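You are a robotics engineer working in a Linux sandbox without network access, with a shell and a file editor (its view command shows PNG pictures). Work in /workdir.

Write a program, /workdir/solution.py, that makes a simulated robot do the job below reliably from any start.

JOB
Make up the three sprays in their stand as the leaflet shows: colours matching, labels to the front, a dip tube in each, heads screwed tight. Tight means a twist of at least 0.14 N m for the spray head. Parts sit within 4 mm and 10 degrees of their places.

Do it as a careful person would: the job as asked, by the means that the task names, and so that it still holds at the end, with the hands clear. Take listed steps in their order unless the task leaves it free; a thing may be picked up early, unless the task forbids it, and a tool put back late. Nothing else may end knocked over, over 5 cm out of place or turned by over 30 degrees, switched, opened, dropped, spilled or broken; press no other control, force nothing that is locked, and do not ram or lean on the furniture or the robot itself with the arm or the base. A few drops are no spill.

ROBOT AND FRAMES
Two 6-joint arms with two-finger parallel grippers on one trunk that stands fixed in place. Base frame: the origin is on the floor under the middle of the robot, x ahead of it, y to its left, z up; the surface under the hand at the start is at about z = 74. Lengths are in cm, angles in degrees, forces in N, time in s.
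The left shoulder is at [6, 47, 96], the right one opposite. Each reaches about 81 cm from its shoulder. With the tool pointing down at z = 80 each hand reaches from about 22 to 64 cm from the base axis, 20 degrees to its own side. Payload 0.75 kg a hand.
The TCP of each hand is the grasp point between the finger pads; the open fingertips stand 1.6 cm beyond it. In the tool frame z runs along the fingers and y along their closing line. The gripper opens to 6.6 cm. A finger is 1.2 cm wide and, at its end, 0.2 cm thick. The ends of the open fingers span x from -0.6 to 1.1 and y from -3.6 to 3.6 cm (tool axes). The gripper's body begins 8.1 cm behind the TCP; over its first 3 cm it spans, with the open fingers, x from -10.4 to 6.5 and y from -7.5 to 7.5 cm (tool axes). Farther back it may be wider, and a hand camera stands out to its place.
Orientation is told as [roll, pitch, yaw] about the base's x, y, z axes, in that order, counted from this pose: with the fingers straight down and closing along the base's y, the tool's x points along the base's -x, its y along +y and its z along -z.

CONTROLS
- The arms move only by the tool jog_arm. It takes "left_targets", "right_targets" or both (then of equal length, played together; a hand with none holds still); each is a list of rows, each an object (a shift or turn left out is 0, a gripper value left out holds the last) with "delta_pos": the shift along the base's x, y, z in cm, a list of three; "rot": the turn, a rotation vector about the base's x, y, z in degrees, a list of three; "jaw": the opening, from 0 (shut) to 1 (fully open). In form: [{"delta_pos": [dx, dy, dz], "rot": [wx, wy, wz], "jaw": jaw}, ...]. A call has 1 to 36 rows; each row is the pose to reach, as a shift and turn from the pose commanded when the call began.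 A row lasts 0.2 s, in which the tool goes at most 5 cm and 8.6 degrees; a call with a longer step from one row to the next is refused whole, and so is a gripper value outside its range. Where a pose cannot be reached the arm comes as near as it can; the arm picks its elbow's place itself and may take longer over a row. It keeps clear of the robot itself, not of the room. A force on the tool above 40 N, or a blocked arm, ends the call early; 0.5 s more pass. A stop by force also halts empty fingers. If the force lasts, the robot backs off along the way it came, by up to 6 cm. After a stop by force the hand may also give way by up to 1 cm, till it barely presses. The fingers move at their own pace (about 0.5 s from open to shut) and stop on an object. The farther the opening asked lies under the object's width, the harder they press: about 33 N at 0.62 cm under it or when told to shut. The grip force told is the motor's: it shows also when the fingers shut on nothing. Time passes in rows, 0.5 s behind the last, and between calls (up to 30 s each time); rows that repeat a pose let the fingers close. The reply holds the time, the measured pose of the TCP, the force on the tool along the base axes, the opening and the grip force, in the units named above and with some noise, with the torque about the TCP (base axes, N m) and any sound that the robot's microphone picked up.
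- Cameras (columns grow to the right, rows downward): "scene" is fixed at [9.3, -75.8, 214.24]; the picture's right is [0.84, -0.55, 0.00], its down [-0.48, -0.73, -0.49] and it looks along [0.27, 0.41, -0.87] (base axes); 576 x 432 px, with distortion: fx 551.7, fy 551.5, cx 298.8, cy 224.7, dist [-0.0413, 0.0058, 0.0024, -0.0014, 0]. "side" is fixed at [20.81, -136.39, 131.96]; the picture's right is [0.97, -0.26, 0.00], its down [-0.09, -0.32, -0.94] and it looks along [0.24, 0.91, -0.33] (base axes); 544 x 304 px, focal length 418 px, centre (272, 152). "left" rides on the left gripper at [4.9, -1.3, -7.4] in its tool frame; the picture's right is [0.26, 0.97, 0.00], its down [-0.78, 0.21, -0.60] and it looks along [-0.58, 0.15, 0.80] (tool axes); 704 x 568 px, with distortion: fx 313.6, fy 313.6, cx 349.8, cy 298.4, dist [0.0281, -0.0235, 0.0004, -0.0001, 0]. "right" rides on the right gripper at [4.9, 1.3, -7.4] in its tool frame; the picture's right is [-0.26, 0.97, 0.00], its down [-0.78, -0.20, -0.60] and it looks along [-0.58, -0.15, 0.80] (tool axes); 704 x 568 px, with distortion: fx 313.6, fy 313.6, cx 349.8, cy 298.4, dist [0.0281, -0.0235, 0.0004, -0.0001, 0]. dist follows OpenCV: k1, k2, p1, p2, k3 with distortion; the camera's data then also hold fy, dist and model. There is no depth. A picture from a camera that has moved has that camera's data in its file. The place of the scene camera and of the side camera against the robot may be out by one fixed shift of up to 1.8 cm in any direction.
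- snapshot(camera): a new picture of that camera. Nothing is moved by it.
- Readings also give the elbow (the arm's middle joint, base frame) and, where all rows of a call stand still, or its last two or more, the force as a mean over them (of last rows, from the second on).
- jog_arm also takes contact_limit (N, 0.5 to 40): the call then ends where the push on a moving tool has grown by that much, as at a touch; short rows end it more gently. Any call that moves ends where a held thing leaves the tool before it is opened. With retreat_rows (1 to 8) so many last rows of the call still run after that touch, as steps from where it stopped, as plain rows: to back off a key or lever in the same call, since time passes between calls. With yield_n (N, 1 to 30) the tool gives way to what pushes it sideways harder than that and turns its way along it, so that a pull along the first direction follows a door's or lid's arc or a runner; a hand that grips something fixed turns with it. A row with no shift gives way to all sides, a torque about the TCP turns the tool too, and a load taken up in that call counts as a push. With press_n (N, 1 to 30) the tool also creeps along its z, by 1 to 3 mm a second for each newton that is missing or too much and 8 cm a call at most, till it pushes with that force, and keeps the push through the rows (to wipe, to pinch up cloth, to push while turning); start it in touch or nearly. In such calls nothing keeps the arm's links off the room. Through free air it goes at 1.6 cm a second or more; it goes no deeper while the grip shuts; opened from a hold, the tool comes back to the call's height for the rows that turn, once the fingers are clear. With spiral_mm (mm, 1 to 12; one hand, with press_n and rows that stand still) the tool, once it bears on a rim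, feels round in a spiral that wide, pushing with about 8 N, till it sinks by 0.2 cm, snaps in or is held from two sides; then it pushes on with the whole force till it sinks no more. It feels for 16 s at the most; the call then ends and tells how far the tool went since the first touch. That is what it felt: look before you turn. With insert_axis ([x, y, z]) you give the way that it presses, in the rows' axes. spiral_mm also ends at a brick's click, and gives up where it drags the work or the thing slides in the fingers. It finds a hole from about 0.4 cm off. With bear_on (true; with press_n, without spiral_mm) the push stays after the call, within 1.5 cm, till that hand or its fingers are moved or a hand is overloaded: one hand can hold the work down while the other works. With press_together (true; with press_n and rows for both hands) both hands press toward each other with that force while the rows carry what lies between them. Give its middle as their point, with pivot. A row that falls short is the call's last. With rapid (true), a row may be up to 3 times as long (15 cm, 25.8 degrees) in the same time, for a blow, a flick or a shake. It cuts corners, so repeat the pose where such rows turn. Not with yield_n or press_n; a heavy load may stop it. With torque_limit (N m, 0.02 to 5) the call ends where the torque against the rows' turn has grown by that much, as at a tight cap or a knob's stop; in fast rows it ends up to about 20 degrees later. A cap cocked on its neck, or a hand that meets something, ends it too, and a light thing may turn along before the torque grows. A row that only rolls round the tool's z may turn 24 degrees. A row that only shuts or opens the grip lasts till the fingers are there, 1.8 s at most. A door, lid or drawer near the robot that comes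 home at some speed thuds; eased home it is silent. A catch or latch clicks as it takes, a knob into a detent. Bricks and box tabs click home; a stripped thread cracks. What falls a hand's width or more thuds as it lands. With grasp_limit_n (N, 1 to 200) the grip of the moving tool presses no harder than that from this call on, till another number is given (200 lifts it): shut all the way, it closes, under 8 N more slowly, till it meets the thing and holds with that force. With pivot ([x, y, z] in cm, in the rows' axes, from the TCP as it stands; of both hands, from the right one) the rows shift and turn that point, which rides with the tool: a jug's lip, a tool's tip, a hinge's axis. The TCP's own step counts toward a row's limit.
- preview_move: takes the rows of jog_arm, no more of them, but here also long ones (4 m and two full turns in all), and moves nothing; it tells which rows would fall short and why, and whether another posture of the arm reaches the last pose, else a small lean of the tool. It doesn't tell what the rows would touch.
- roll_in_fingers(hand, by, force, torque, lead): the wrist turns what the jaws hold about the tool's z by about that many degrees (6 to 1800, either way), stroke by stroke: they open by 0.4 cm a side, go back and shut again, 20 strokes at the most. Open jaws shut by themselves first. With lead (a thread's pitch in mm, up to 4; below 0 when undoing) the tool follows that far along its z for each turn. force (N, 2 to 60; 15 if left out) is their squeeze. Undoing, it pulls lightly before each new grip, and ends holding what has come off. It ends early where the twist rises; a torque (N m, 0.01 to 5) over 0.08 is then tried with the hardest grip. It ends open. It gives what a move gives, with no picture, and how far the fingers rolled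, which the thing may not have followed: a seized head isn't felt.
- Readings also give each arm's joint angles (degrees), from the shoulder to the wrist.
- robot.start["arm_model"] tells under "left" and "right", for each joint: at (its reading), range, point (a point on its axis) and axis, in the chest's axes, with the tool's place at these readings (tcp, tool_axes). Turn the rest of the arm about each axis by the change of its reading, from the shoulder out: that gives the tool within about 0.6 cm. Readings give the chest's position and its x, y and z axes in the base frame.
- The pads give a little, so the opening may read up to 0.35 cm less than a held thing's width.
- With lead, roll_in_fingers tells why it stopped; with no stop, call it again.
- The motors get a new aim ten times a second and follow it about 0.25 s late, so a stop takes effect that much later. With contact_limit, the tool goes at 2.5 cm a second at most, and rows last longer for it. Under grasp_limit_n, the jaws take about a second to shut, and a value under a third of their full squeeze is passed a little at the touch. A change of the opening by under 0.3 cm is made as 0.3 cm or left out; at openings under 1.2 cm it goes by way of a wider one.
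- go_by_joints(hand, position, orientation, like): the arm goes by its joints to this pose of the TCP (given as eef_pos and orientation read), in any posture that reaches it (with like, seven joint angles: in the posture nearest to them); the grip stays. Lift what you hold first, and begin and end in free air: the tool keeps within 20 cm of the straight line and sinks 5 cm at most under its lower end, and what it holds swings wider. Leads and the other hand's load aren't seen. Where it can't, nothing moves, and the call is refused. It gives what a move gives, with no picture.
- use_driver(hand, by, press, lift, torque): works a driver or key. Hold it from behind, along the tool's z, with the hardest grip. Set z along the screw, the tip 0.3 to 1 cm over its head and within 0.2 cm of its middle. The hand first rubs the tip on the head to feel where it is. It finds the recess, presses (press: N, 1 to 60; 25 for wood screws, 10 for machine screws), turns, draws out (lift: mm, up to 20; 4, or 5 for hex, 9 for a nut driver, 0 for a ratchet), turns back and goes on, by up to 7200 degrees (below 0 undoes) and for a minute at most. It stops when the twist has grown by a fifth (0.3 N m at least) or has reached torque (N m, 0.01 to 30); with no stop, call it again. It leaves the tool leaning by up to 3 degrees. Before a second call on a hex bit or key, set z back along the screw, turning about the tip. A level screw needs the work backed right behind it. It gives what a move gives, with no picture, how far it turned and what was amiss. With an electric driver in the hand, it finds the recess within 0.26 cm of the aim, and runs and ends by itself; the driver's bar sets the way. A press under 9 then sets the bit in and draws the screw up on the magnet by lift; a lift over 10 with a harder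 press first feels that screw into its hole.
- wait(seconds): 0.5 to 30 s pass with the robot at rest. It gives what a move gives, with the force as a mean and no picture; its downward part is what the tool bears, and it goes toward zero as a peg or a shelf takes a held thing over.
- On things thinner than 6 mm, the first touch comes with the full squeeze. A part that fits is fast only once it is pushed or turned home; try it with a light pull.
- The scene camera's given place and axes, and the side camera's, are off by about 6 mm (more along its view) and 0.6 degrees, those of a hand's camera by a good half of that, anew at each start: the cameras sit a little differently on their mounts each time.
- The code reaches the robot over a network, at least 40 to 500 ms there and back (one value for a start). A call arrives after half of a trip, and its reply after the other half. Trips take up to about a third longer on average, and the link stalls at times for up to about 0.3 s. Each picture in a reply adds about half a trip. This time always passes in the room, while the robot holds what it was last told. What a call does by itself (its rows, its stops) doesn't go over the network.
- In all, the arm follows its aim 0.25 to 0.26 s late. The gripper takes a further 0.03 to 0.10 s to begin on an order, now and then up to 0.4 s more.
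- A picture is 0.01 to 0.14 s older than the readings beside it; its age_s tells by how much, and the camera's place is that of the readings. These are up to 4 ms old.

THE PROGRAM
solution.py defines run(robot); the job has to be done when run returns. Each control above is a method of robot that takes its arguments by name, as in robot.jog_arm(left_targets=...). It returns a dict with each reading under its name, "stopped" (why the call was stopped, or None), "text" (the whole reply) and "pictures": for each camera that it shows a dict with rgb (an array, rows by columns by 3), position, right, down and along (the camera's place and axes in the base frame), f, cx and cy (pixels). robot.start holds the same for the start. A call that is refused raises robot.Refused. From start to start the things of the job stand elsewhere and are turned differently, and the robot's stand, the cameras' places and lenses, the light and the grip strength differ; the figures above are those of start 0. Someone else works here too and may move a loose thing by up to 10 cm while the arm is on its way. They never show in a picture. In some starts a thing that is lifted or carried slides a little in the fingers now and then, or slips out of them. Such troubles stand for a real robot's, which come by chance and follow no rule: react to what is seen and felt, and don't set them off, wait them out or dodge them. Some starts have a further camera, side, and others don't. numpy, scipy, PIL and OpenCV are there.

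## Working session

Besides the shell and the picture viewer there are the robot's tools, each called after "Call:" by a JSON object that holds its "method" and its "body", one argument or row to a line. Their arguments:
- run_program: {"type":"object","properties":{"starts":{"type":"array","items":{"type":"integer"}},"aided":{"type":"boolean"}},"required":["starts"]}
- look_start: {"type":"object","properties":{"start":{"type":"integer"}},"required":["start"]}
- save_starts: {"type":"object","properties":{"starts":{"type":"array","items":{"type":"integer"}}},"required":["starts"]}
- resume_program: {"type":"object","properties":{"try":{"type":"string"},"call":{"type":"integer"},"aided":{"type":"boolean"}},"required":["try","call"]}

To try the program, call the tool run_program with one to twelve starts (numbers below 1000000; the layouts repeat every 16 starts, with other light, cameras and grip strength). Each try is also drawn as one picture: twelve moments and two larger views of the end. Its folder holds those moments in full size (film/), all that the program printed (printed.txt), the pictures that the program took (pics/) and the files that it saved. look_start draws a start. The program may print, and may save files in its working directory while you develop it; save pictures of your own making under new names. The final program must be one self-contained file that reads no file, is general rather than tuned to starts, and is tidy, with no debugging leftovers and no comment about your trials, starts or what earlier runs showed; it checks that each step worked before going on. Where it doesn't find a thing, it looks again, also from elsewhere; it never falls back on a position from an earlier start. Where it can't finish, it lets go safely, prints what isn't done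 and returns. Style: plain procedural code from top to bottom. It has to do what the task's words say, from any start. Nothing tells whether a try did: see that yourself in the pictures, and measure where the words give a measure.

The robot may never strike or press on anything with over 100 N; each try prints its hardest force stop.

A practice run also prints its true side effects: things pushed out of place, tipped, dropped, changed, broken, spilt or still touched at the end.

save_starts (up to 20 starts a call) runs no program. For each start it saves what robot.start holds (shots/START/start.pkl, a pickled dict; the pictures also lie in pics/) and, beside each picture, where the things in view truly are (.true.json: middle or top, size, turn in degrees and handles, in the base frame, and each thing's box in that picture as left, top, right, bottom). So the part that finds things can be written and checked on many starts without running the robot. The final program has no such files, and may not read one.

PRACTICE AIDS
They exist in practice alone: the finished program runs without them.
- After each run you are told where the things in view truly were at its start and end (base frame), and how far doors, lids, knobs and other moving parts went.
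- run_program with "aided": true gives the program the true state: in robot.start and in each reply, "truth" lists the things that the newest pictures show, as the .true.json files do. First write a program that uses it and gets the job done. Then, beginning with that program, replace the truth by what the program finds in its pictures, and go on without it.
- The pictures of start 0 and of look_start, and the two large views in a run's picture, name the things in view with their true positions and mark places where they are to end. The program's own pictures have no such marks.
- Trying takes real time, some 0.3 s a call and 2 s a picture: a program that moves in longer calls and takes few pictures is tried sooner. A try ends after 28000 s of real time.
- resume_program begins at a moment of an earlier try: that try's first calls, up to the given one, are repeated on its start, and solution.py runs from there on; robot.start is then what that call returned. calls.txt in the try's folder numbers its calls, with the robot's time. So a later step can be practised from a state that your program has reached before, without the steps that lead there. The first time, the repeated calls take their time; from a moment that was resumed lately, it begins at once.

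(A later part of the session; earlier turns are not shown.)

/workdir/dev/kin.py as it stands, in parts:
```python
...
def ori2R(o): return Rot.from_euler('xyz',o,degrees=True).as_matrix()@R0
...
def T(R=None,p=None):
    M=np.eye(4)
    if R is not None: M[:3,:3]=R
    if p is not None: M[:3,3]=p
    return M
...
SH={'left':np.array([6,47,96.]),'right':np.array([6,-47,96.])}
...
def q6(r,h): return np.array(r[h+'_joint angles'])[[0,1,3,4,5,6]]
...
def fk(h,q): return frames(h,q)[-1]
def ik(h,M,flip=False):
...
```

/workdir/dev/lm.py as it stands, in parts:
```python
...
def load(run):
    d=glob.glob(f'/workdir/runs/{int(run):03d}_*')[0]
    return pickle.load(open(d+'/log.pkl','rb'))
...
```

View /workdir/start0/pics/000_scene.png

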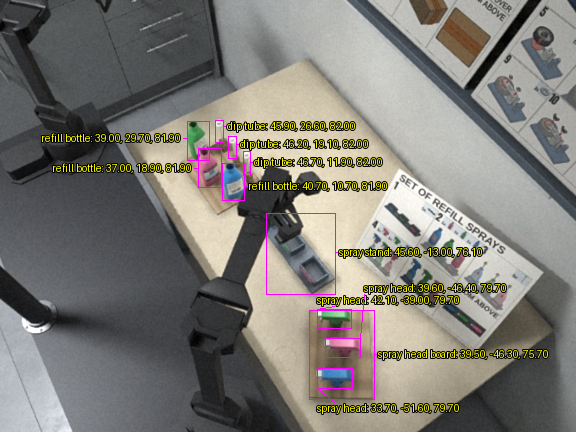

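```bash
cd /workdir; cat > dev/lay.py <<'E'
import json,glob,pickle,numpy as np
for s in range(16):
    th={}
    for f in glob.glob(f'shots/{s}/pics/*.true.json')+glob.glob(f'shots/{s+16}/pics/*.true.json'):
        J=json.load(open(f))
        if s==0 and 'scene' in f and '/0/' in f: print(json.dumps(J)[:1500])
        L=J if isinstance(J,list) else J.get('things',J.get('truth'))
        for t in L:
            th[(t['name'],tuple(np.round(t['centre'],0)))]=t
    print('--',s)
    d={}
    for k,t in sorted(th.items()):
        d.setdefault(t['name'],[]).append('(%.1f %.1f %.1f y%s%s)'%(*t['centre'],t.get('yaw'),' t%s'%t['tilt'] if t.get('tilt',0)>3 else ''))
    for n,v in d.items(): print('  ',n,' '.join(v))
E
python3 dev/lay.py
```

```text
{"time_s": 0.0, "things": [{"name": "spray stand", "centre": [45.6, -13.0, 76.1], "size": [31.6, 8.0, 4.2], "yaw": -88.0, "tilt": 0, "foot_top_z": [74.0, 78.2], "box": [266, 213, 335, 294]}, {"name": "refill bottle", "centre": [40.7, 10.7, 81.9], "size": [5.9, 3.8, 14.2], "yaw": 176.0, "tilt": 0, "foot_top_z": [74.8, 89.0], "box": [222, 163, 244, 200]}, {"name": "dip tube", "centre": [45.9, 26.6, 82.0], "size": [2.4, 2.4, 14.4], "yaw": 92.0, "tilt": 1, "foot_top_z": [74.8, 89.2], "box": [215, 120, 223, 142]}, {"name": "refill bottle", "centre": [39.0, 29.7, 81.9], "size": [5.9, 3.8, 14.2], "yaw": -164.0, "tilt": 0, "foot_top_z": [74.8, 89.0], "box": [187, 121, 209, 160]}, {"name": "dip tube", "centre": [46.2, 19.1, 82.0], "size": [2.4, 2.4, 14.4], "yaw": 92.0, "tilt": 1, "foot_top_z": [74.8, 89.2], "box": [228, 136, 236, 158]}, {"name": "refill bottle", "centre": [37.0, 18.9, 81.9], "size": [5.9, 3.8, 14.2], "yaw": 7.0, "tilt": 0, "foot_top_z": [74.8, 89.0], "box": [198, 148, 221, 187]}, {"name": "dip tube", "centre": [46.7, 11.9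, 82.0], "size": [2.4, 2.4, 14.4], "yaw": 92.0, "tilt": 1, "foot_top_z": [74.8, 89.2], "box": [243, 151, 250, 175]}, {"name": "spray head", "centre": [33.7, -51.6, 79.7], "size": [8.7, 3.4, 7.0], "yaw": -34.0, "tilt": 0, "foot_top_z": [76.2, 83.2], "box": [317, 368, 352, 388]}, {"name": "spray head", "centre": [42.1, -39.0, 79.7], "size": [8.7, 3.4, 7.0], "yaw": -34.0, "tilt": 0, "foot_top_z": [76.2, 83.2], "box": [317, 309, 351, 328]}, {"name": "spra
-- 0
   bottle and tube board (40.8 19.1 77.0 y-88.0)
   dip tube (46.2 19.1 82.0 y92.0) (45.9 26.6 82.0 y92.0) (46.7 11.9 82.0 y92.0)
   refill bottle (37.0 18.9 81.9 y7.0) (39.0 29.7 81.9 y-164.0) (40.7 10.7 81.9 y176.0)
   spray head (33.7 -51.6 79.7 y-34.0) (39.6 -46.4 79.7 y-34.0) (42.1 -39.0 79.7 y-34.0)
   spray head board (39.5 -46.3 75.7 y-124.0)
   spray stand (45.6 -13.0 76.1 y-88.0)
-- 1
   dip tube (57.0 17.1 82.0 y85.0) (57.3 24.4 82.0 y85.0) (58.0 31.8 82.0 y85.0)
   refill bottle (44.2 32.4 81.9 y-28.0) (47.5 17.6 81.9 y-25.0) (52.6 32.6 81.9 y-75.0)
   spray head (45.3 -44.6 79.7 y0.0) (45.3 -29.4 79.7 y0.0) (47.3 -37.0 79.7 y0.0)
   spray head board (47.2 -37.0 75.7 y-90.0)
   spray stand (51.3 -7.5 76.1 y-96.0)
-- 2
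   bottle and tube board (39.2 11.5 77.0 y-95.0)
   dip tube (44.3 3.7 82.0 y85.0) (44.6 10.9 82.0 y85.0) (45.2 18.4 82.0 y85.0)
   refill bottle (32.6 2.7 81.9 y86.0) (35.5 11.8 81.9 y0.0) (36.1 19.5 81.9 y155.0)
   spray head (26.7 -62.4 79.7 y-32.0) (32.5 -57.0 79.7 y-32.0) (34.9 -49.5 79.7 y-32.0)
   spray head board (32.4 -57.0 75.7 y-122.0)
   spray leaflet (60.9 -56.4 87.3 y-91.0)
   spray stand (41.8 -18.4 76.1 y-88.0)
-- 3
   bottle and tube board (46.5 27.5 77.0 y-80.0)
   dip tube (50.4 35.7 82.0 y100.0) (51.8 28.3 82.0 y100.0) (53.3 21.2 82.0 y100.0)
   refill bottle (29.3 43.6 75.9 y47.0 t90) (42.7 26.8 81.9 y15.0) (47.3 18.3 81.9 y-62.0)
   spray head (46.2 -34.7 79.7 y25.0) (51.2 -40.8 79.7 y25.0) (52.6 -48.5 79.7 y25.0)
   spray head board (51.1 -40.8 75.7 y-65.0)
   spray stand (50.1 -2.8 76.1 y-87.0)
-- 4
   bottle and tube board (48.5 31.1 77.0 y-90.0)
   dip tube (54.2 23.7 82.0 y90.0) (53.9 30.9 82.0 y90.0) (53.9 38.4 82.0 y90.0)
   refill bottle (40.7 40.7 81.9 y88.0) (47.7 21.5 81.9 y0.0) (47.6 28.7 81.9 y59.0)
   spray head (44.4 -26.0 79.7 y26.0) (49.5 -32.0 79.7 y26.0) (51.0 -39.7 79.7 y26.0)
   spray head board (49.3 -32.0 75.7 y-64.0)
   spray stand (53.0 9.2 76.1 y11.0)
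-- 5
   bottle and tube board (43.3 25.6 77.0 y-80.0)
   dip tube (47.2 33.9 82.0 y100.0) (48.6 26.5 82.0 y100.0) (50.1 19.4 82.0 y100.0)
   refill bottle (27.2 19.2 75.9 y-90.0 t90) (40.4 36.4 81.9 y161.0) (42.9 24.2 81.9 y-176.0)
   spray head (50.0 -45.4 79.7 y-3.0) (50.9 -30.2 79.7 y-3.0) (52.4 -37.9 79.7 y-3.0)
   spray head board (52.3 -37.9 75.7 y-93.0)
   spray stand (48.7 -3.9 76.1 y-82.0)
-- 6
   bottle and tube board (41.4 23.6 77.0 y-92.0)
   dip tube (46.7 16.0 82.0 y88.0) (46.8 23.2 82.0 y88.0) (47.1 30.7 82.0 y88.0)
   refill bottle (37.6 23.7 81.9 y3.0) (38.9 3.8 76.3 y169.0 t91) (41.0 30.8 81.9 y31.0)
   spray head (29.8 -53.7 79.7 y-21.0) (34.4 -47.3 79.7 y-21.0) (35.2 -39.5 79.7 y-21.0)
   spray head board (34.3 -47.2 75.7 y-111.0)
   spray stand (44.3 -8.1 76.1 y-94.0)
-- 7
   bottle and tube board (38.1 16.8 77.0 y-89.0)
   dip tube (43.4 16.8 82.0 y91.0) (43.3 24.3 82.0 y91.0) (43.8 9.6 82.0 y91.0)
   refill bottle (32.1 8.6 81.9 y53.0) (34.3 16.8 81.9 y6.0) (34.2 24.5 81.9 y161.0)
   spray head (35.4 -58.2 79.7 y-10.0) (38.1 -43.3 79.7 y-10.0) (38.8 -51.1 79.7 y-10.0)
   spray leaflet (61.8 -37.3 87.3 y-89.0)
   spray stand (40.3 -12.7 76.1 y-89.0)
-- 8
   bottle and tube board (46.8 25.5 77.0 y-84.0)
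   dip tube (51.4 33.4 82.0 y96.0) (52.2 25.9 82.0 y96.0) (53.3 18.8 82.0 y96.0)
   refill bottle (38.5 34.8 81.9 y-2.0) (45.4 18.7 81.9 y12.0) (46.5 31.5 81.9 y-68.0)
   spray head (41.9 -43.6 79.7 y-16.0) (45.9 -36.9 79.7 y-16.0) (46.1 -29.0 79.7 y-16.0)
   spray head board (45.8 -36.9 75.7 y-106.0)
   spray stand (51.4 -4.4 76.1 y-82.0)
-- 9
   bottle and tube board (47.8 9.4 77.0 y-95.0)
   dip tube (52.8 1.6 82.0 y85.0) (53.1 8.8 82.0 y85.0) (53.8 16.3 82.0 y85.0)
   refill bottle (31.0 -0.9 75.9 y-88.0 t90) (41.0 1.8 81.9 y25.0) (44.7 30.6 75.9 y-8.0 t90)
   spray head (32.2 -44.3 79.7 y21.0) (36.8 -50.7 79.7 y21.0) (37.7 -58.5 79.7 y21.0)
   spray head board (36.7 -50.7 75.7 y-69.0)
   spray leaflet (74.4 -53.0 87.3 y-100.0)
   spray stand (43.2 -25.0 76.1 y151.0)
-- 10
   bottle and tube board (43.4 30.7 77.0 y-85.0)
   dip tube (48.2 38.4 82.0 y95.0) (48.8 31.0 82.0 y95.0) (49.6 23.8 82.0 y95.0)
   refill bottle (28.8 13.5 75.9 y-74.0 t90) (39.4 41.5 81.9 y119.0) (44.2 32.2 81.9 y93.0)
   spray head (38.4 -29.4 79.7 y26.0) (43.5 -35.4 79.7 y26.0) (45.0 -43.1 79.7 y26.0)
   spray stand (49.5 -0.4 76.1 y-84.0)
-- 11
   bottle and tube board (35.4 22.9 77.0 y-87.0)
   dip tube (40.4 30.5 82.0 y93.0) (41.4 15.8 82.0 y93.0) (40.8 23.0 82.0 y93.0)
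   refill bottle (29.0 32.4 81.9 y128.0) (31.6 22.7 81.9 y8.0) (34.1 15.3 81.9 y-40.0)
   spray head (39.0 -43.2 79.7 y-21.0) (43.5 -36.8 79.7 y-21.0) (44.4 -29.0 79.7 y-21.0)
   spray head board (43.4 -36.8 75.7 y-111.0)
   spray stand (45.7 -6.4 76.1 y38.0)
-- 12
   dip tube (52.8 17.4 82.0 y86.0) (53.0 24.6 82.0 y86.0) (53.5 32.1 82.0 y86.0)
   refill bottle (40.7 33.4 81.9 y2.0) (43.9 25.4 81.9 y1.0) (47.0 16.2 81.9 y-116.0)
   spray head (36.5 -46.1 79.7 y-8.0) (38.5 -31.1 79.7 y-8.0) (39.5 -38.9 79.7 y-8.0)
   spray head board (39.3 -38.8 75.7 y-98.0)
   spray stand (47.4 -6.4 76.1 y-94.0)
-- 13
   bottle and tube board (41.2 24.2 77.0 y-94.0)
   dip tube (46.3 16.5 82.0 y86.0) (46.6 23.7 82.0 y86.0) (47.1 31.2 82.0 y86.0)
   refill bottle (35.2 15.4 81.9 y-95.0) (35.2 15.5 81.9 y-95.0) (37.4 24.5 81.9 y1.0) (40.0 35.0 81.9 y140.0)
   spray head (33.5 -32.5 79.7 y17.0) (37.8 -47.0 79.7 y17.0) (37.6 -39.2 79.7 y17.0)
   spray head board (37.4 -39.2 75.7 y-73.0)
   spray stand (42.4 -6.0 76.1 y-94.0)
-- 14
   bottle and tube board (38.2 27.8 77.0 y-83.0)
   dip tube (42.7 35.8 82.0 y97.0) (43.6 28.3 82.0 y97.0) (44.7 21.1 82.0 y97.0)
   refill bottle (31.1 38.4 81.9 y-157.0) (33.1 31.0 81.9 y98.0) (35.3 19.7 81.9 y-13.0)
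   spray head (34.9 -24.6 79.7 y18.0) (39.2 -31.2 79.7 y18.0) (39.6 -39.1 79.7 y18.0)
   spray head board (39.0 -31.3 75.7 y-72.0)
   spray stand (45.7 -2.3 76.1 y14.0)
-- 15
   bottle and tube board (41.1 23.4 77.0 y-97.0)
   dip tube (45.8 15.4 82.0 y83.0) (45.8 15.5 82.0 y83.0) (46.4 22.7 82.0 y83.0) (47.3 30.1 82.0 y83.0)
   refill bottle (33.2 13.5 81.9 y-127.0) (39.3 23.7 81.9 y-59.0) (41.2 33.0 81.9 y173.0)
   spray head (32.5 -51.6 79.7 y-9.0) (32.6 -51.6 79.7 y-9.0) (35.0 -36.6 79.7 y-9.0) (35.8 -44.5 79.7 y-9.0)
   spray head board (35.6 -44.4 75.7 y-99.0)
   spray leaflet (62.2 -39.3 87.3 y-106.0)
   spray stand (42.5 -7.5 76.1 y-97.0) (42.5 -7.4 76.1 y-97.0)
```

```bash
cd /workdir; python3 dev/lm.py 6 5 0.55 0-24; cat solution.py | tail -70
```

```text
def snap(c,tag=''):
    r=st.robot.snapshot(camera=c)
    st.truth=r.get('truth')
    st.log.append(dict(tag=tag,cam=c,pic=r['pictures'][c],read={k:v for k,v in st.last.items() if k not in('pictures','arm_model')},truth=r.get('truth'),cmd={k:v.copy() for k,v in st.cmd.items()}))
    return r
def save():
    pickle.dump(st.log,open('log.pkl','wb'))
def thing(name,near):
    c=[t for t in st.truth if t['name']==name]
    return min(c,key=lambda t:np.linalg.norm(np.array(t['centre'])[:2]-near[:2]))
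def lookpose(h,target,dist,az,el,up=28,roll=0):
    """camera looks at target from dist, heading az, el below level; target appears 'up' degrees off the optical axis toward the top of the picture"""
    d=Rz(az)@Ry(el)@[1,0,0]
    Rt=Rz(az)@Ry(el-90-(up-36.7))@R0
    Rt=rv(d*roll)@Rt
    return T(Rt,np.array(target)-dist*d-Rt@st.cam[h][:3,3])
def run(robot):
    init(robot)
    try: go(robot)
    finally: save()
def go(robot):
    move('left',P([34,40,104],[0,0,0]))
    # head
    move('right',P([40,-38,95],[0,0,-34])); robot.wait(seconds=2); snap('right','head')
    b=thing('spray head',np.array([42,-39])); print(b); c=np.array(b['centre'])+Rz(b['yaw'])@[1.2,0,0]
    goto('right',P([c[0],c[1],87],[0,0,b['yaw']]),n=2); snap('right','pre')
    rel('right',[0,0,-4.8]); snap('right','pre')
    grip('right',0,grasp_limit_n=20); snap('right','held')
    rel('right',[0,0,6],step=1.5); snap('right','held')
    rel('right',[0,0,10])
    move('right',P([30,-4,97],[0,0,0])); snap('right','held')
    move('left',P([26,20,104],[0,0,-65]))
    M=lookpose('left',[30,-4,95],13,-65,5,up=-6); print(ik('left',M),M)
    move('left',M); snap('left','head')
    for a in (30,60,90,120,150,185):
        move('right',P([30,-4,97],[0,0,a]),astep=7); snap('left','head')
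    move('right',P([30,-4,97],[0,0,90]))
    move('right',P([30,-4,97],[0,0,0]))
    for a in (-30,-60,-90):
        move('right',P([30,-4,97],[0,0,a]),astep=7); snap('left','head')
    move('right',P([30,-4,97],[0,0,30]))
    move('right',P([30,-6,100],[0,-45,60])); snap('left','head under')
    move('right',P([30,-8,100],[0,-75,80])); snap('left','head under')
    move('right',P([30,-20,100],[0,0,0]))
    move('left',P([26,20,104],[0,0,-40]))
    # put the head back
    goto('right',P([c[0],c[1],87],[0,0,b['yaw']]),n=2)
    rel('right',[0,0,-4.4],step=1); grip('right',1); rel('right',[0,0,12]); snap('right','back')
    # stand
    move('right',P([42,-13,88],[0,0,0])); robot.wait(seconds=2); snap('right','stand')
    s=thing('spray stand',np.zeros(3)); c=np.array(s['centre']); print(s)
    goto('right',P([c[0],c[1],83],[0,0,s['yaw']+180]),n=2); snap('right','stand')
    rel('right',[0,0,-5],step=1.5); snap('right','stand')
    grip('right',0,grasp_limit_n=200); print(robot.wait(seconds=1)['text'])
    rel('right',[0,0,4],step=1); snap('right','stand'); snap('scene')
    move('right',P([36,-14,81],[0,0,s['yaw']+180-40]),step=2); snap('right','stand')
    rel('right',[0,0,-3],step=1); grip('right',1); rel('right',[0,0,18]); snap('right','stand')
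    # tube
    move('left',P([43,27,98],[0,0,0])); robot.wait(seconds=2); snap('left','tube')
    b=thing('dip tube',np.array([46,27])); print(b); c=np.array(b['centre'])
    goto('left',P([c[0],c[1],93],[0,0,0]),n=3); snap('left','pre')
    rel('left',[0,0,-2.9]); snap('left','pre')
    grip('left',0,grasp_limit_n=15); snap('left','held')
    rel('left',[0,0,18]); snap('left','held')
    move('left',P([30,4,106],[0,0,0])); snap('left','held')
    move('right',P([24,-22,104],[0,0,65]))
    move('right',lookpose('right',[30,4,103],13,65,5,up=-6)); snap('right','tube')
    rel('left',w=[0,0,-25]); snap('right','tube')
    rel('left',[0,0,6]); snap('right','tube')
    snap('scene')
```

View /workdir/m.png

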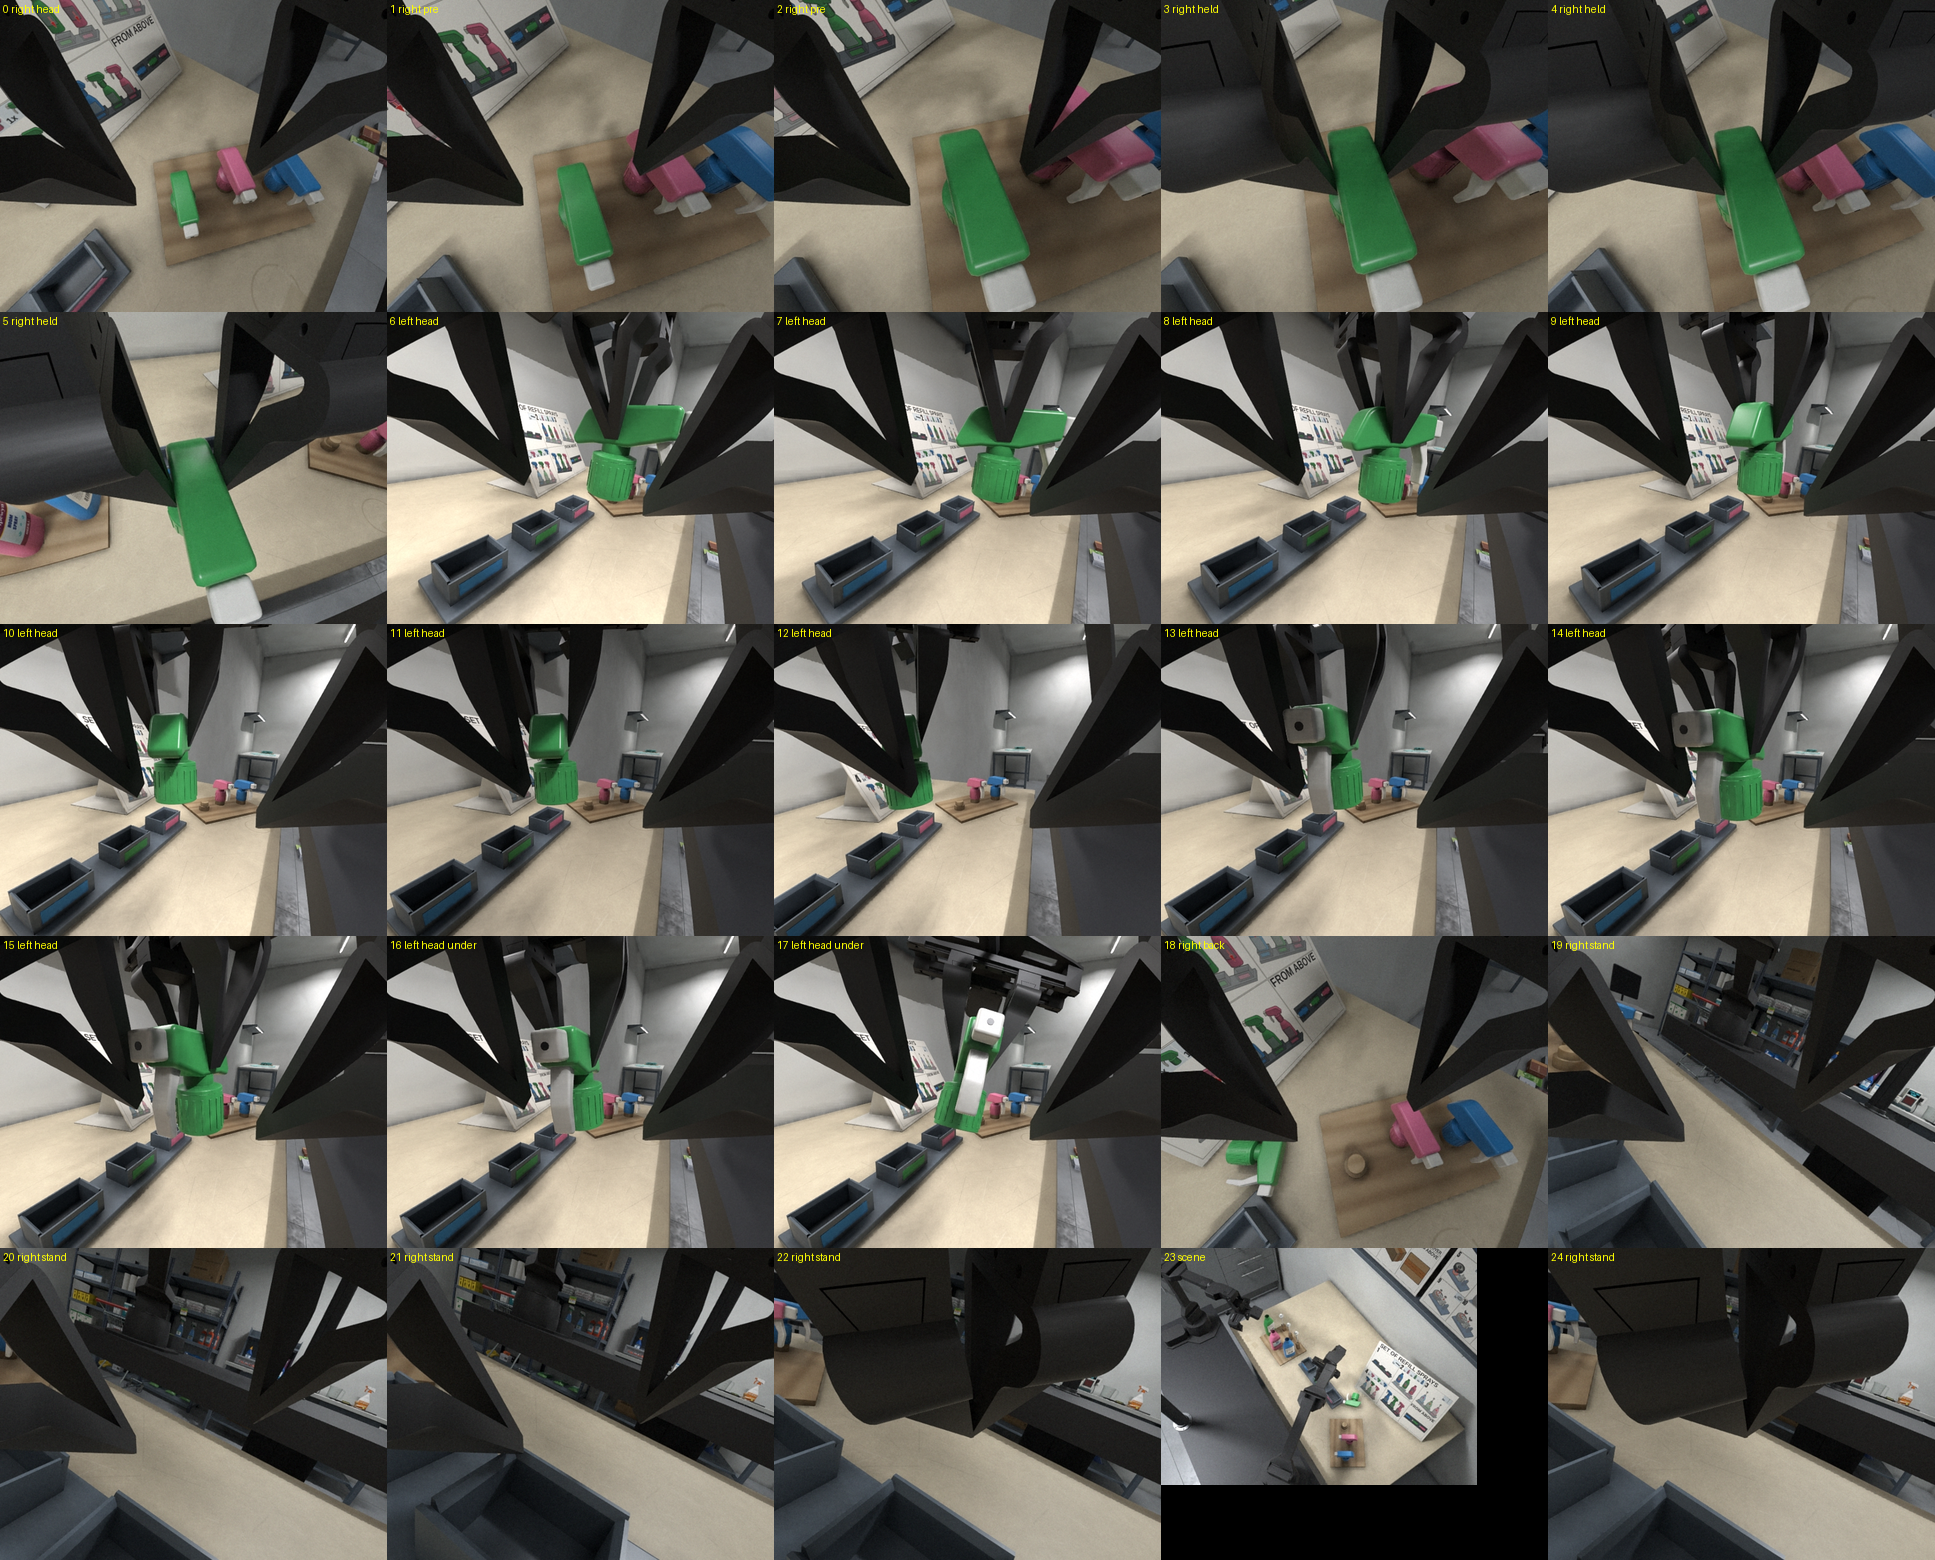

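```bash
cd /workdir; cat > dev/e1.py <<'E'
import pickle
def run(robot):
    log=[]; last=robot.start; rng=np.random.default_rng(0)
    C={h:T(ori2R([0,0,0]),last[h+'_eef_pos']) for h in SH}
    def go(qs,tag):
        nonlocal last
        q0={h:ik(h,C[h]) for h in SH}
        n=1
        while True:
            P={h:[fk(h,q0[h]+(qs[h]-q0[h])*k/n) for k in range(n+1)] for h in SH}
            if all(np.linalg.norm(a[:3,3]-b[:3,3])<4.5 and np.degrees(Rot.from_matrix(a[:3,:3].T@b[:3,:3]).magnitude())<8 for h in SH for a,b in zip(P[h],P[h][1:])): break
            n+=1
        rows={h+'_targets':[dict(delta_pos=list(M[:3,3]-C[h][:3,3]),rot=list(Rot.from_matrix(M[:3,:3]@C[h][:3,:3].T).as_rotvec(degrees=True))) for M in P[h][1:]] for h in SH}
        last=robot.jog_arm(**rows)
        if last['stopped'] or 'out of reach' in last['text']: print(last['text'])
        for h in SH: C[h]=P[h][-1]
        log.append((tag,{h:qs[h].copy() for h in SH},{h:q6(last,h) for h in SH},last['time_s']))
    print(robot.start['text'])
    for pl,pr in (([38,20,98],[38,-20,98]),([42,14,96],[30,-45,96]),([32,40,98],[42,-8,96])):
        qs={'left':ik('left',T(ori2R([0,0,0]),pl)),'right':ik('right',T(ori2R([0,0,0]),pr))}
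        go(qs,'big')
        for k in range(2):
            last=robot.wait(seconds=2); log.append(('wait',{h:qs[h].copy() for h in SH},{h:q6(last,h) for h in SH},last['time_s']))
        base={h:qs[h].copy() for h in SH}
        for x in list(np.arange(0.5,3.1,.5))+list(np.arange(2.5,-3.1,-.5))+[3,-3,0]:
            go({h:base[h]+x*np.array([1,-1,-1,1,1,1]) for h in SH},'ramp')
        for k in range(15):
            go({h:base[h]+rng.uniform(-2.5,2.5,6) for h in SH},'rand')
    pickle.dump(log,open('log.pkl','wb'))
E
cat dev/kin.py dev/e1.py > solution.py
```

```text
(no output)
```

Call:
{"method": "run_program", "body": {
  "starts": [1,2,4],
  "aided": true
}}

```text
start 1: the program ran to its end; ended at 117 s after 117 calls; force stops 0; side effects: none; picture: runs/007_start1/film.png
truly, at the start (base frame, cm): spray stand middle [51.3, -7.5, 76.1], turned -96.0 degrees; refill bottle middle [47.5, 17.6, 81.9], turned -25.0 degrees; dip tube middle [58.0, 31.8, 82.0], turned 85.0 degrees; refill bottle middle [44.2, 32.4, 81.9], turned -28.0 degrees; dip tube middle [57.3, 24.4, 82.0], turned 85.0 degrees; refill bottle middle [52.6, 32.6, 81.9], turned -75.0 degrees; dip tube middle [57.0, 17.1, 82.0], turned 85.0 degrees; spray head middle [45.3, -44.6, 79.7], turned 0.0 degrees; spray head middle [45.3, -29.4, 79.7], turned 0.0 degrees; spray head middle [47.3, -37.0, 79.7], turned 0.0 degrees; spray head board middle [47.2, -37.0, 75.7], turned -90.0 degrees
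truly, at the end (base frame, cm): spray stand middle [51.3, -7.5, 76.1], turned -96.0 degrees; refill bottle middle [47.5, 17.6, 81.9], turned -25.0 degrees; dip tube middle [58.0, 31.8, 82.0], turned 85.0 degrees; refill bottle middle [44.2, 32.4, 81.9], turned -28.0 degrees; dip tube middle [57.3, 24.4, 82.0], turned 85.0 degrees; refill bottle middle [52.6, 32.6, 81.9], turned -75.0 degrees; dip tube middle [57.0, 17.1, 82.0], turned 85.0 degrees; spray head middle [45.3, -44.6, 79.7], turned 0.0 degrees; spray head middle [45.3, -29.4, 79.7], turned 0.0 degrees; spray head middle [47.3, -37.0, 79.7], turned 0.0 degrees; bottle and tube board middle [52.0, 25.0, 77.0], turned -95.0 degrees; spray head board middle [47.2, -37.0, 75.7], turned -90.0 degrees
time_s: 0.0
left_eef_pos: [30.51, 74.18, 108.08]
left_orientation: [-1.6, 1.4, 0.0]
left_ft_force: [0.0, -1.1, -0.6]
left_wrist_torque: [0.03, -0.02, 0.02]
left_finger_gap: 6.6
left_finger_force: 0.2
left_joint angles: [-47.9, 2.9, 0.0, 82.6, 0.0, 96.7, -48.0]
left_elbow: [10.99, 52.48, 125.7]
right_eef_pos: [34.42, -8.33, 102.52]
right_orientation: [-0.7, 0.5, 0.0]
right_ft_force: [-0.6, -0.2, 0.1]
right_wrist_torque: [-0.02, -0.02, 0.02]
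right_finger_gap: 6.6
right_finger_force: 0.0
right_joint angles: [53.7, 25.6, 0.0, 60.6, 0.0, 94.7, 53.6]
right_elbow: [16.9, -32.19, 120.49]
chest position: [-0.01, -0.01, 96.0]
chest axes: [[1.0, 0.0, 0.0], [0.0, 1.0, 0.0], [0.0, 0.0, 1.0]]

start 2: the program ran to its end; ended at 134 s after 117 calls; force stops 0; side effects: none; picture: runs/007_start2/film.png
truly, at the start (base frame, cm): spray stand middle [41.8, -18.4, 76.1], turned -88.0 degrees; refill bottle middle [32.6, 2.7, 81.9], turned 86.0 degrees; dip tube middle [45.2, 18.4, 82.0], turned 85.0 degrees; refill bottle middle [36.1, 19.5, 81.9], turned 155.0 degrees; dip tube middle [44.6, 10.9, 82.0], turned 85.0 degrees; refill bottle middle [35.5, 11.8, 81.9], turned 0.0 degrees; dip tube middle [44.3, 3.7, 82.0], turned 85.0 degrees; spray head middle [26.7, -62.4, 79.7], turned -32.0 degrees; spray head middle [34.9, -49.5, 79.7], turned -32.0 degrees; spray head middle [32.5, -57.0, 79.7], turned -32.0 degrees; bottle and tube board middle [39.2, 11.5, 77.0], turned -95.0 degrees; spray leaflet middle [60.9, -56.4, 87.3], turned -91.0 degrees; spray head board middle [32.4, -57.0, 75.7], turned -122.0 degrees
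truly, at the end (base frame, cm): spray stand middle [41.8, -18.4, 76.1], turned -88.0 degrees; refill bottle middle [32.6, 2.7, 81.9], turned 86.0 degrees; dip tube middle [45.2, 18.4, 82.0], turned 85.0 degrees; refill bottle middle [36.1, 19.5, 81.9], turned 155.0 degrees; dip tube middle [44.6, 10.9, 82.0], turned 85.0 degrees; refill bottle middle [35.5, 11.8, 81.9], turned 0.0 degrees; dip tube middle [44.3, 3.7, 82.0], turned 85.0 degrees; spray head middle [26.7, -62.4, 79.7], turned -32.0 degrees; spray head middle [34.9, -49.5, 79.7], turned -32.0 degrees; spray head middle [32.5, -57.0, 79.7], turned -32.0 degrees; bottle and tube board middle [39.2, 11.5, 77.0], turned -95.0 degrees
time_s: 0.0
left_eef_pos: [28.48, 5.72, 105.01]
left_orientation: [0.8, 0.3, -0.1]
left_ft_force: [-1.0, 0.1, -0.6]
left_wrist_torque: [-0.03, -0.01, 0.0]
left_finger_gap: 6.59
left_finger_force: 0.0
left_joint angles: [61.5, 23.8, 0.0, 58.6, -0.1, 98.4, 61.3]
left_elbow: [14.4, 31.58, 121.0]
right_eef_pos: [41.32, -32.37, 103.65]
right_orientation: [-0.1, 0.7, 0.1]
right_ft_force: [0.0, 0.1, -0.4]
right_wrist_torque: [0.06, -0.04, 0.0]
right_finger_gap: 6.59
right_finger_force: 0.1
right_joint angles: [22.4, 4.9, 0.0, 88.4, 0.2, 87.4, 22.2]
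right_elbow: [13.89, -43.81, 125.39]
chest position: [-0.02, -0.02, 96.01]
chest axes: [[1.0, 0.0, 0.0], [0.0, 1.0, 0.0], [0.0, 0.0, 1.0]]

start 4: the program ran to its end; ended at 126 s after 117 calls; force stops 0; side effects: none; picture: runs/007_start4/film.png
truly, at the start (base frame, cm): spray stand middle [53.0, 9.2, 76.1], turned 11.0 degrees; refill bottle middle [47.7, 21.5, 81.9], turned 0.0 degrees; dip tube middle [53.9, 38.4, 82.0], turned 90.0 degrees; refill bottle middle [40.7, 40.7, 81.9], turned 88.0 degrees; dip tube middle [53.9, 30.9, 82.0], turned 90.0 degrees; refill bottle middle [47.6, 28.7, 81.9], turned 59.0 degrees; dip tube middle [54.2, 23.7, 82.0], turned 90.0 degrees; spray head middle [51.0, -39.7, 79.7], turned 26.0 degrees; spray head middle [44.4, -26.0, 79.7], turned 26.0 degrees; spray head middle [49.5, -32.0, 79.7], turned 26.0 degrees; bottle and tube board middle [48.5, 31.0, 77.0], turned -90.0 degrees; spray head board middle [49.3, -32.0, 75.7], turned -64.0 degrees
truly, at the end (base frame, cm): spray stand middle [53.0, 9.2, 76.1], turned 11.0 degrees; refill bottle middle [47.7, 21.5, 81.9], turned 0.0 degrees; dip tube middle [53.9, 38.4, 82.0], turned 90.0 degrees; refill bottle middle [40.7, 40.7, 81.9], turned 88.0 degrees; dip tube middle [53.9, 30.9, 82.0], turned 90.0 degrees; refill bottle middle [47.6, 28.7, 81.9], turned 59.0 degrees; dip tube middle [54.2, 23.7, 82.0], turned 90.0 degrees; spray head middle [51.0, -39.7, 79.7], turned 26.0 degrees; spray head middle [44.4, -26.0, 79.7], turned 26.0 degrees; spray head middle [49.5, -32.0, 79.7], turned 26.0 degrees; bottle and tube board middle [48.5, 31.0, 77.0], turned -90.0 degrees; spray head board middle [49.3, -32.0, 75.7], turned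 -64.0 degrees
time_s: 0.0
left_eef_pos: [25.15, 77.83, 102.26]
left_orientation: [-1.3, 0.8, 0.0]
left_ft_force: [-0.3, 1.1, 0.4]
left_wrist_torque: [-0.02, 0.01, 0.02]
left_finger_gap: 6.61
left_finger_force: 0.1
left_joint angles: [-58.2, 2.1, 0.0, 94.6, 0.0, 84.9, -58.2]
left_elbow: [9.69, 53.0, 125.78]
right_eef_pos: [35.37, -1.39, 98.47]
right_orientation: [-0.8, 0.6, 0.0]
right_ft_force: [-1.2, -2.0, -0.9]
right_wrist_torque: [0.05, -0.03, -0.03]
right_finger_gap: 6.61
right_finger_force: 0.0
right_joint angles: [57.2, 43.5, 0.0, 37.4, 0.1, 100.2, 57.1]
right_elbow: [19.5, -26.02, 113.72]
chest position: [0.0, -0.0, 96.0]
chest axes: [[1.0, 0.0, 0.0], [0.0, 1.0, 0.0], [0.0, 0.0, 1.0]]
```

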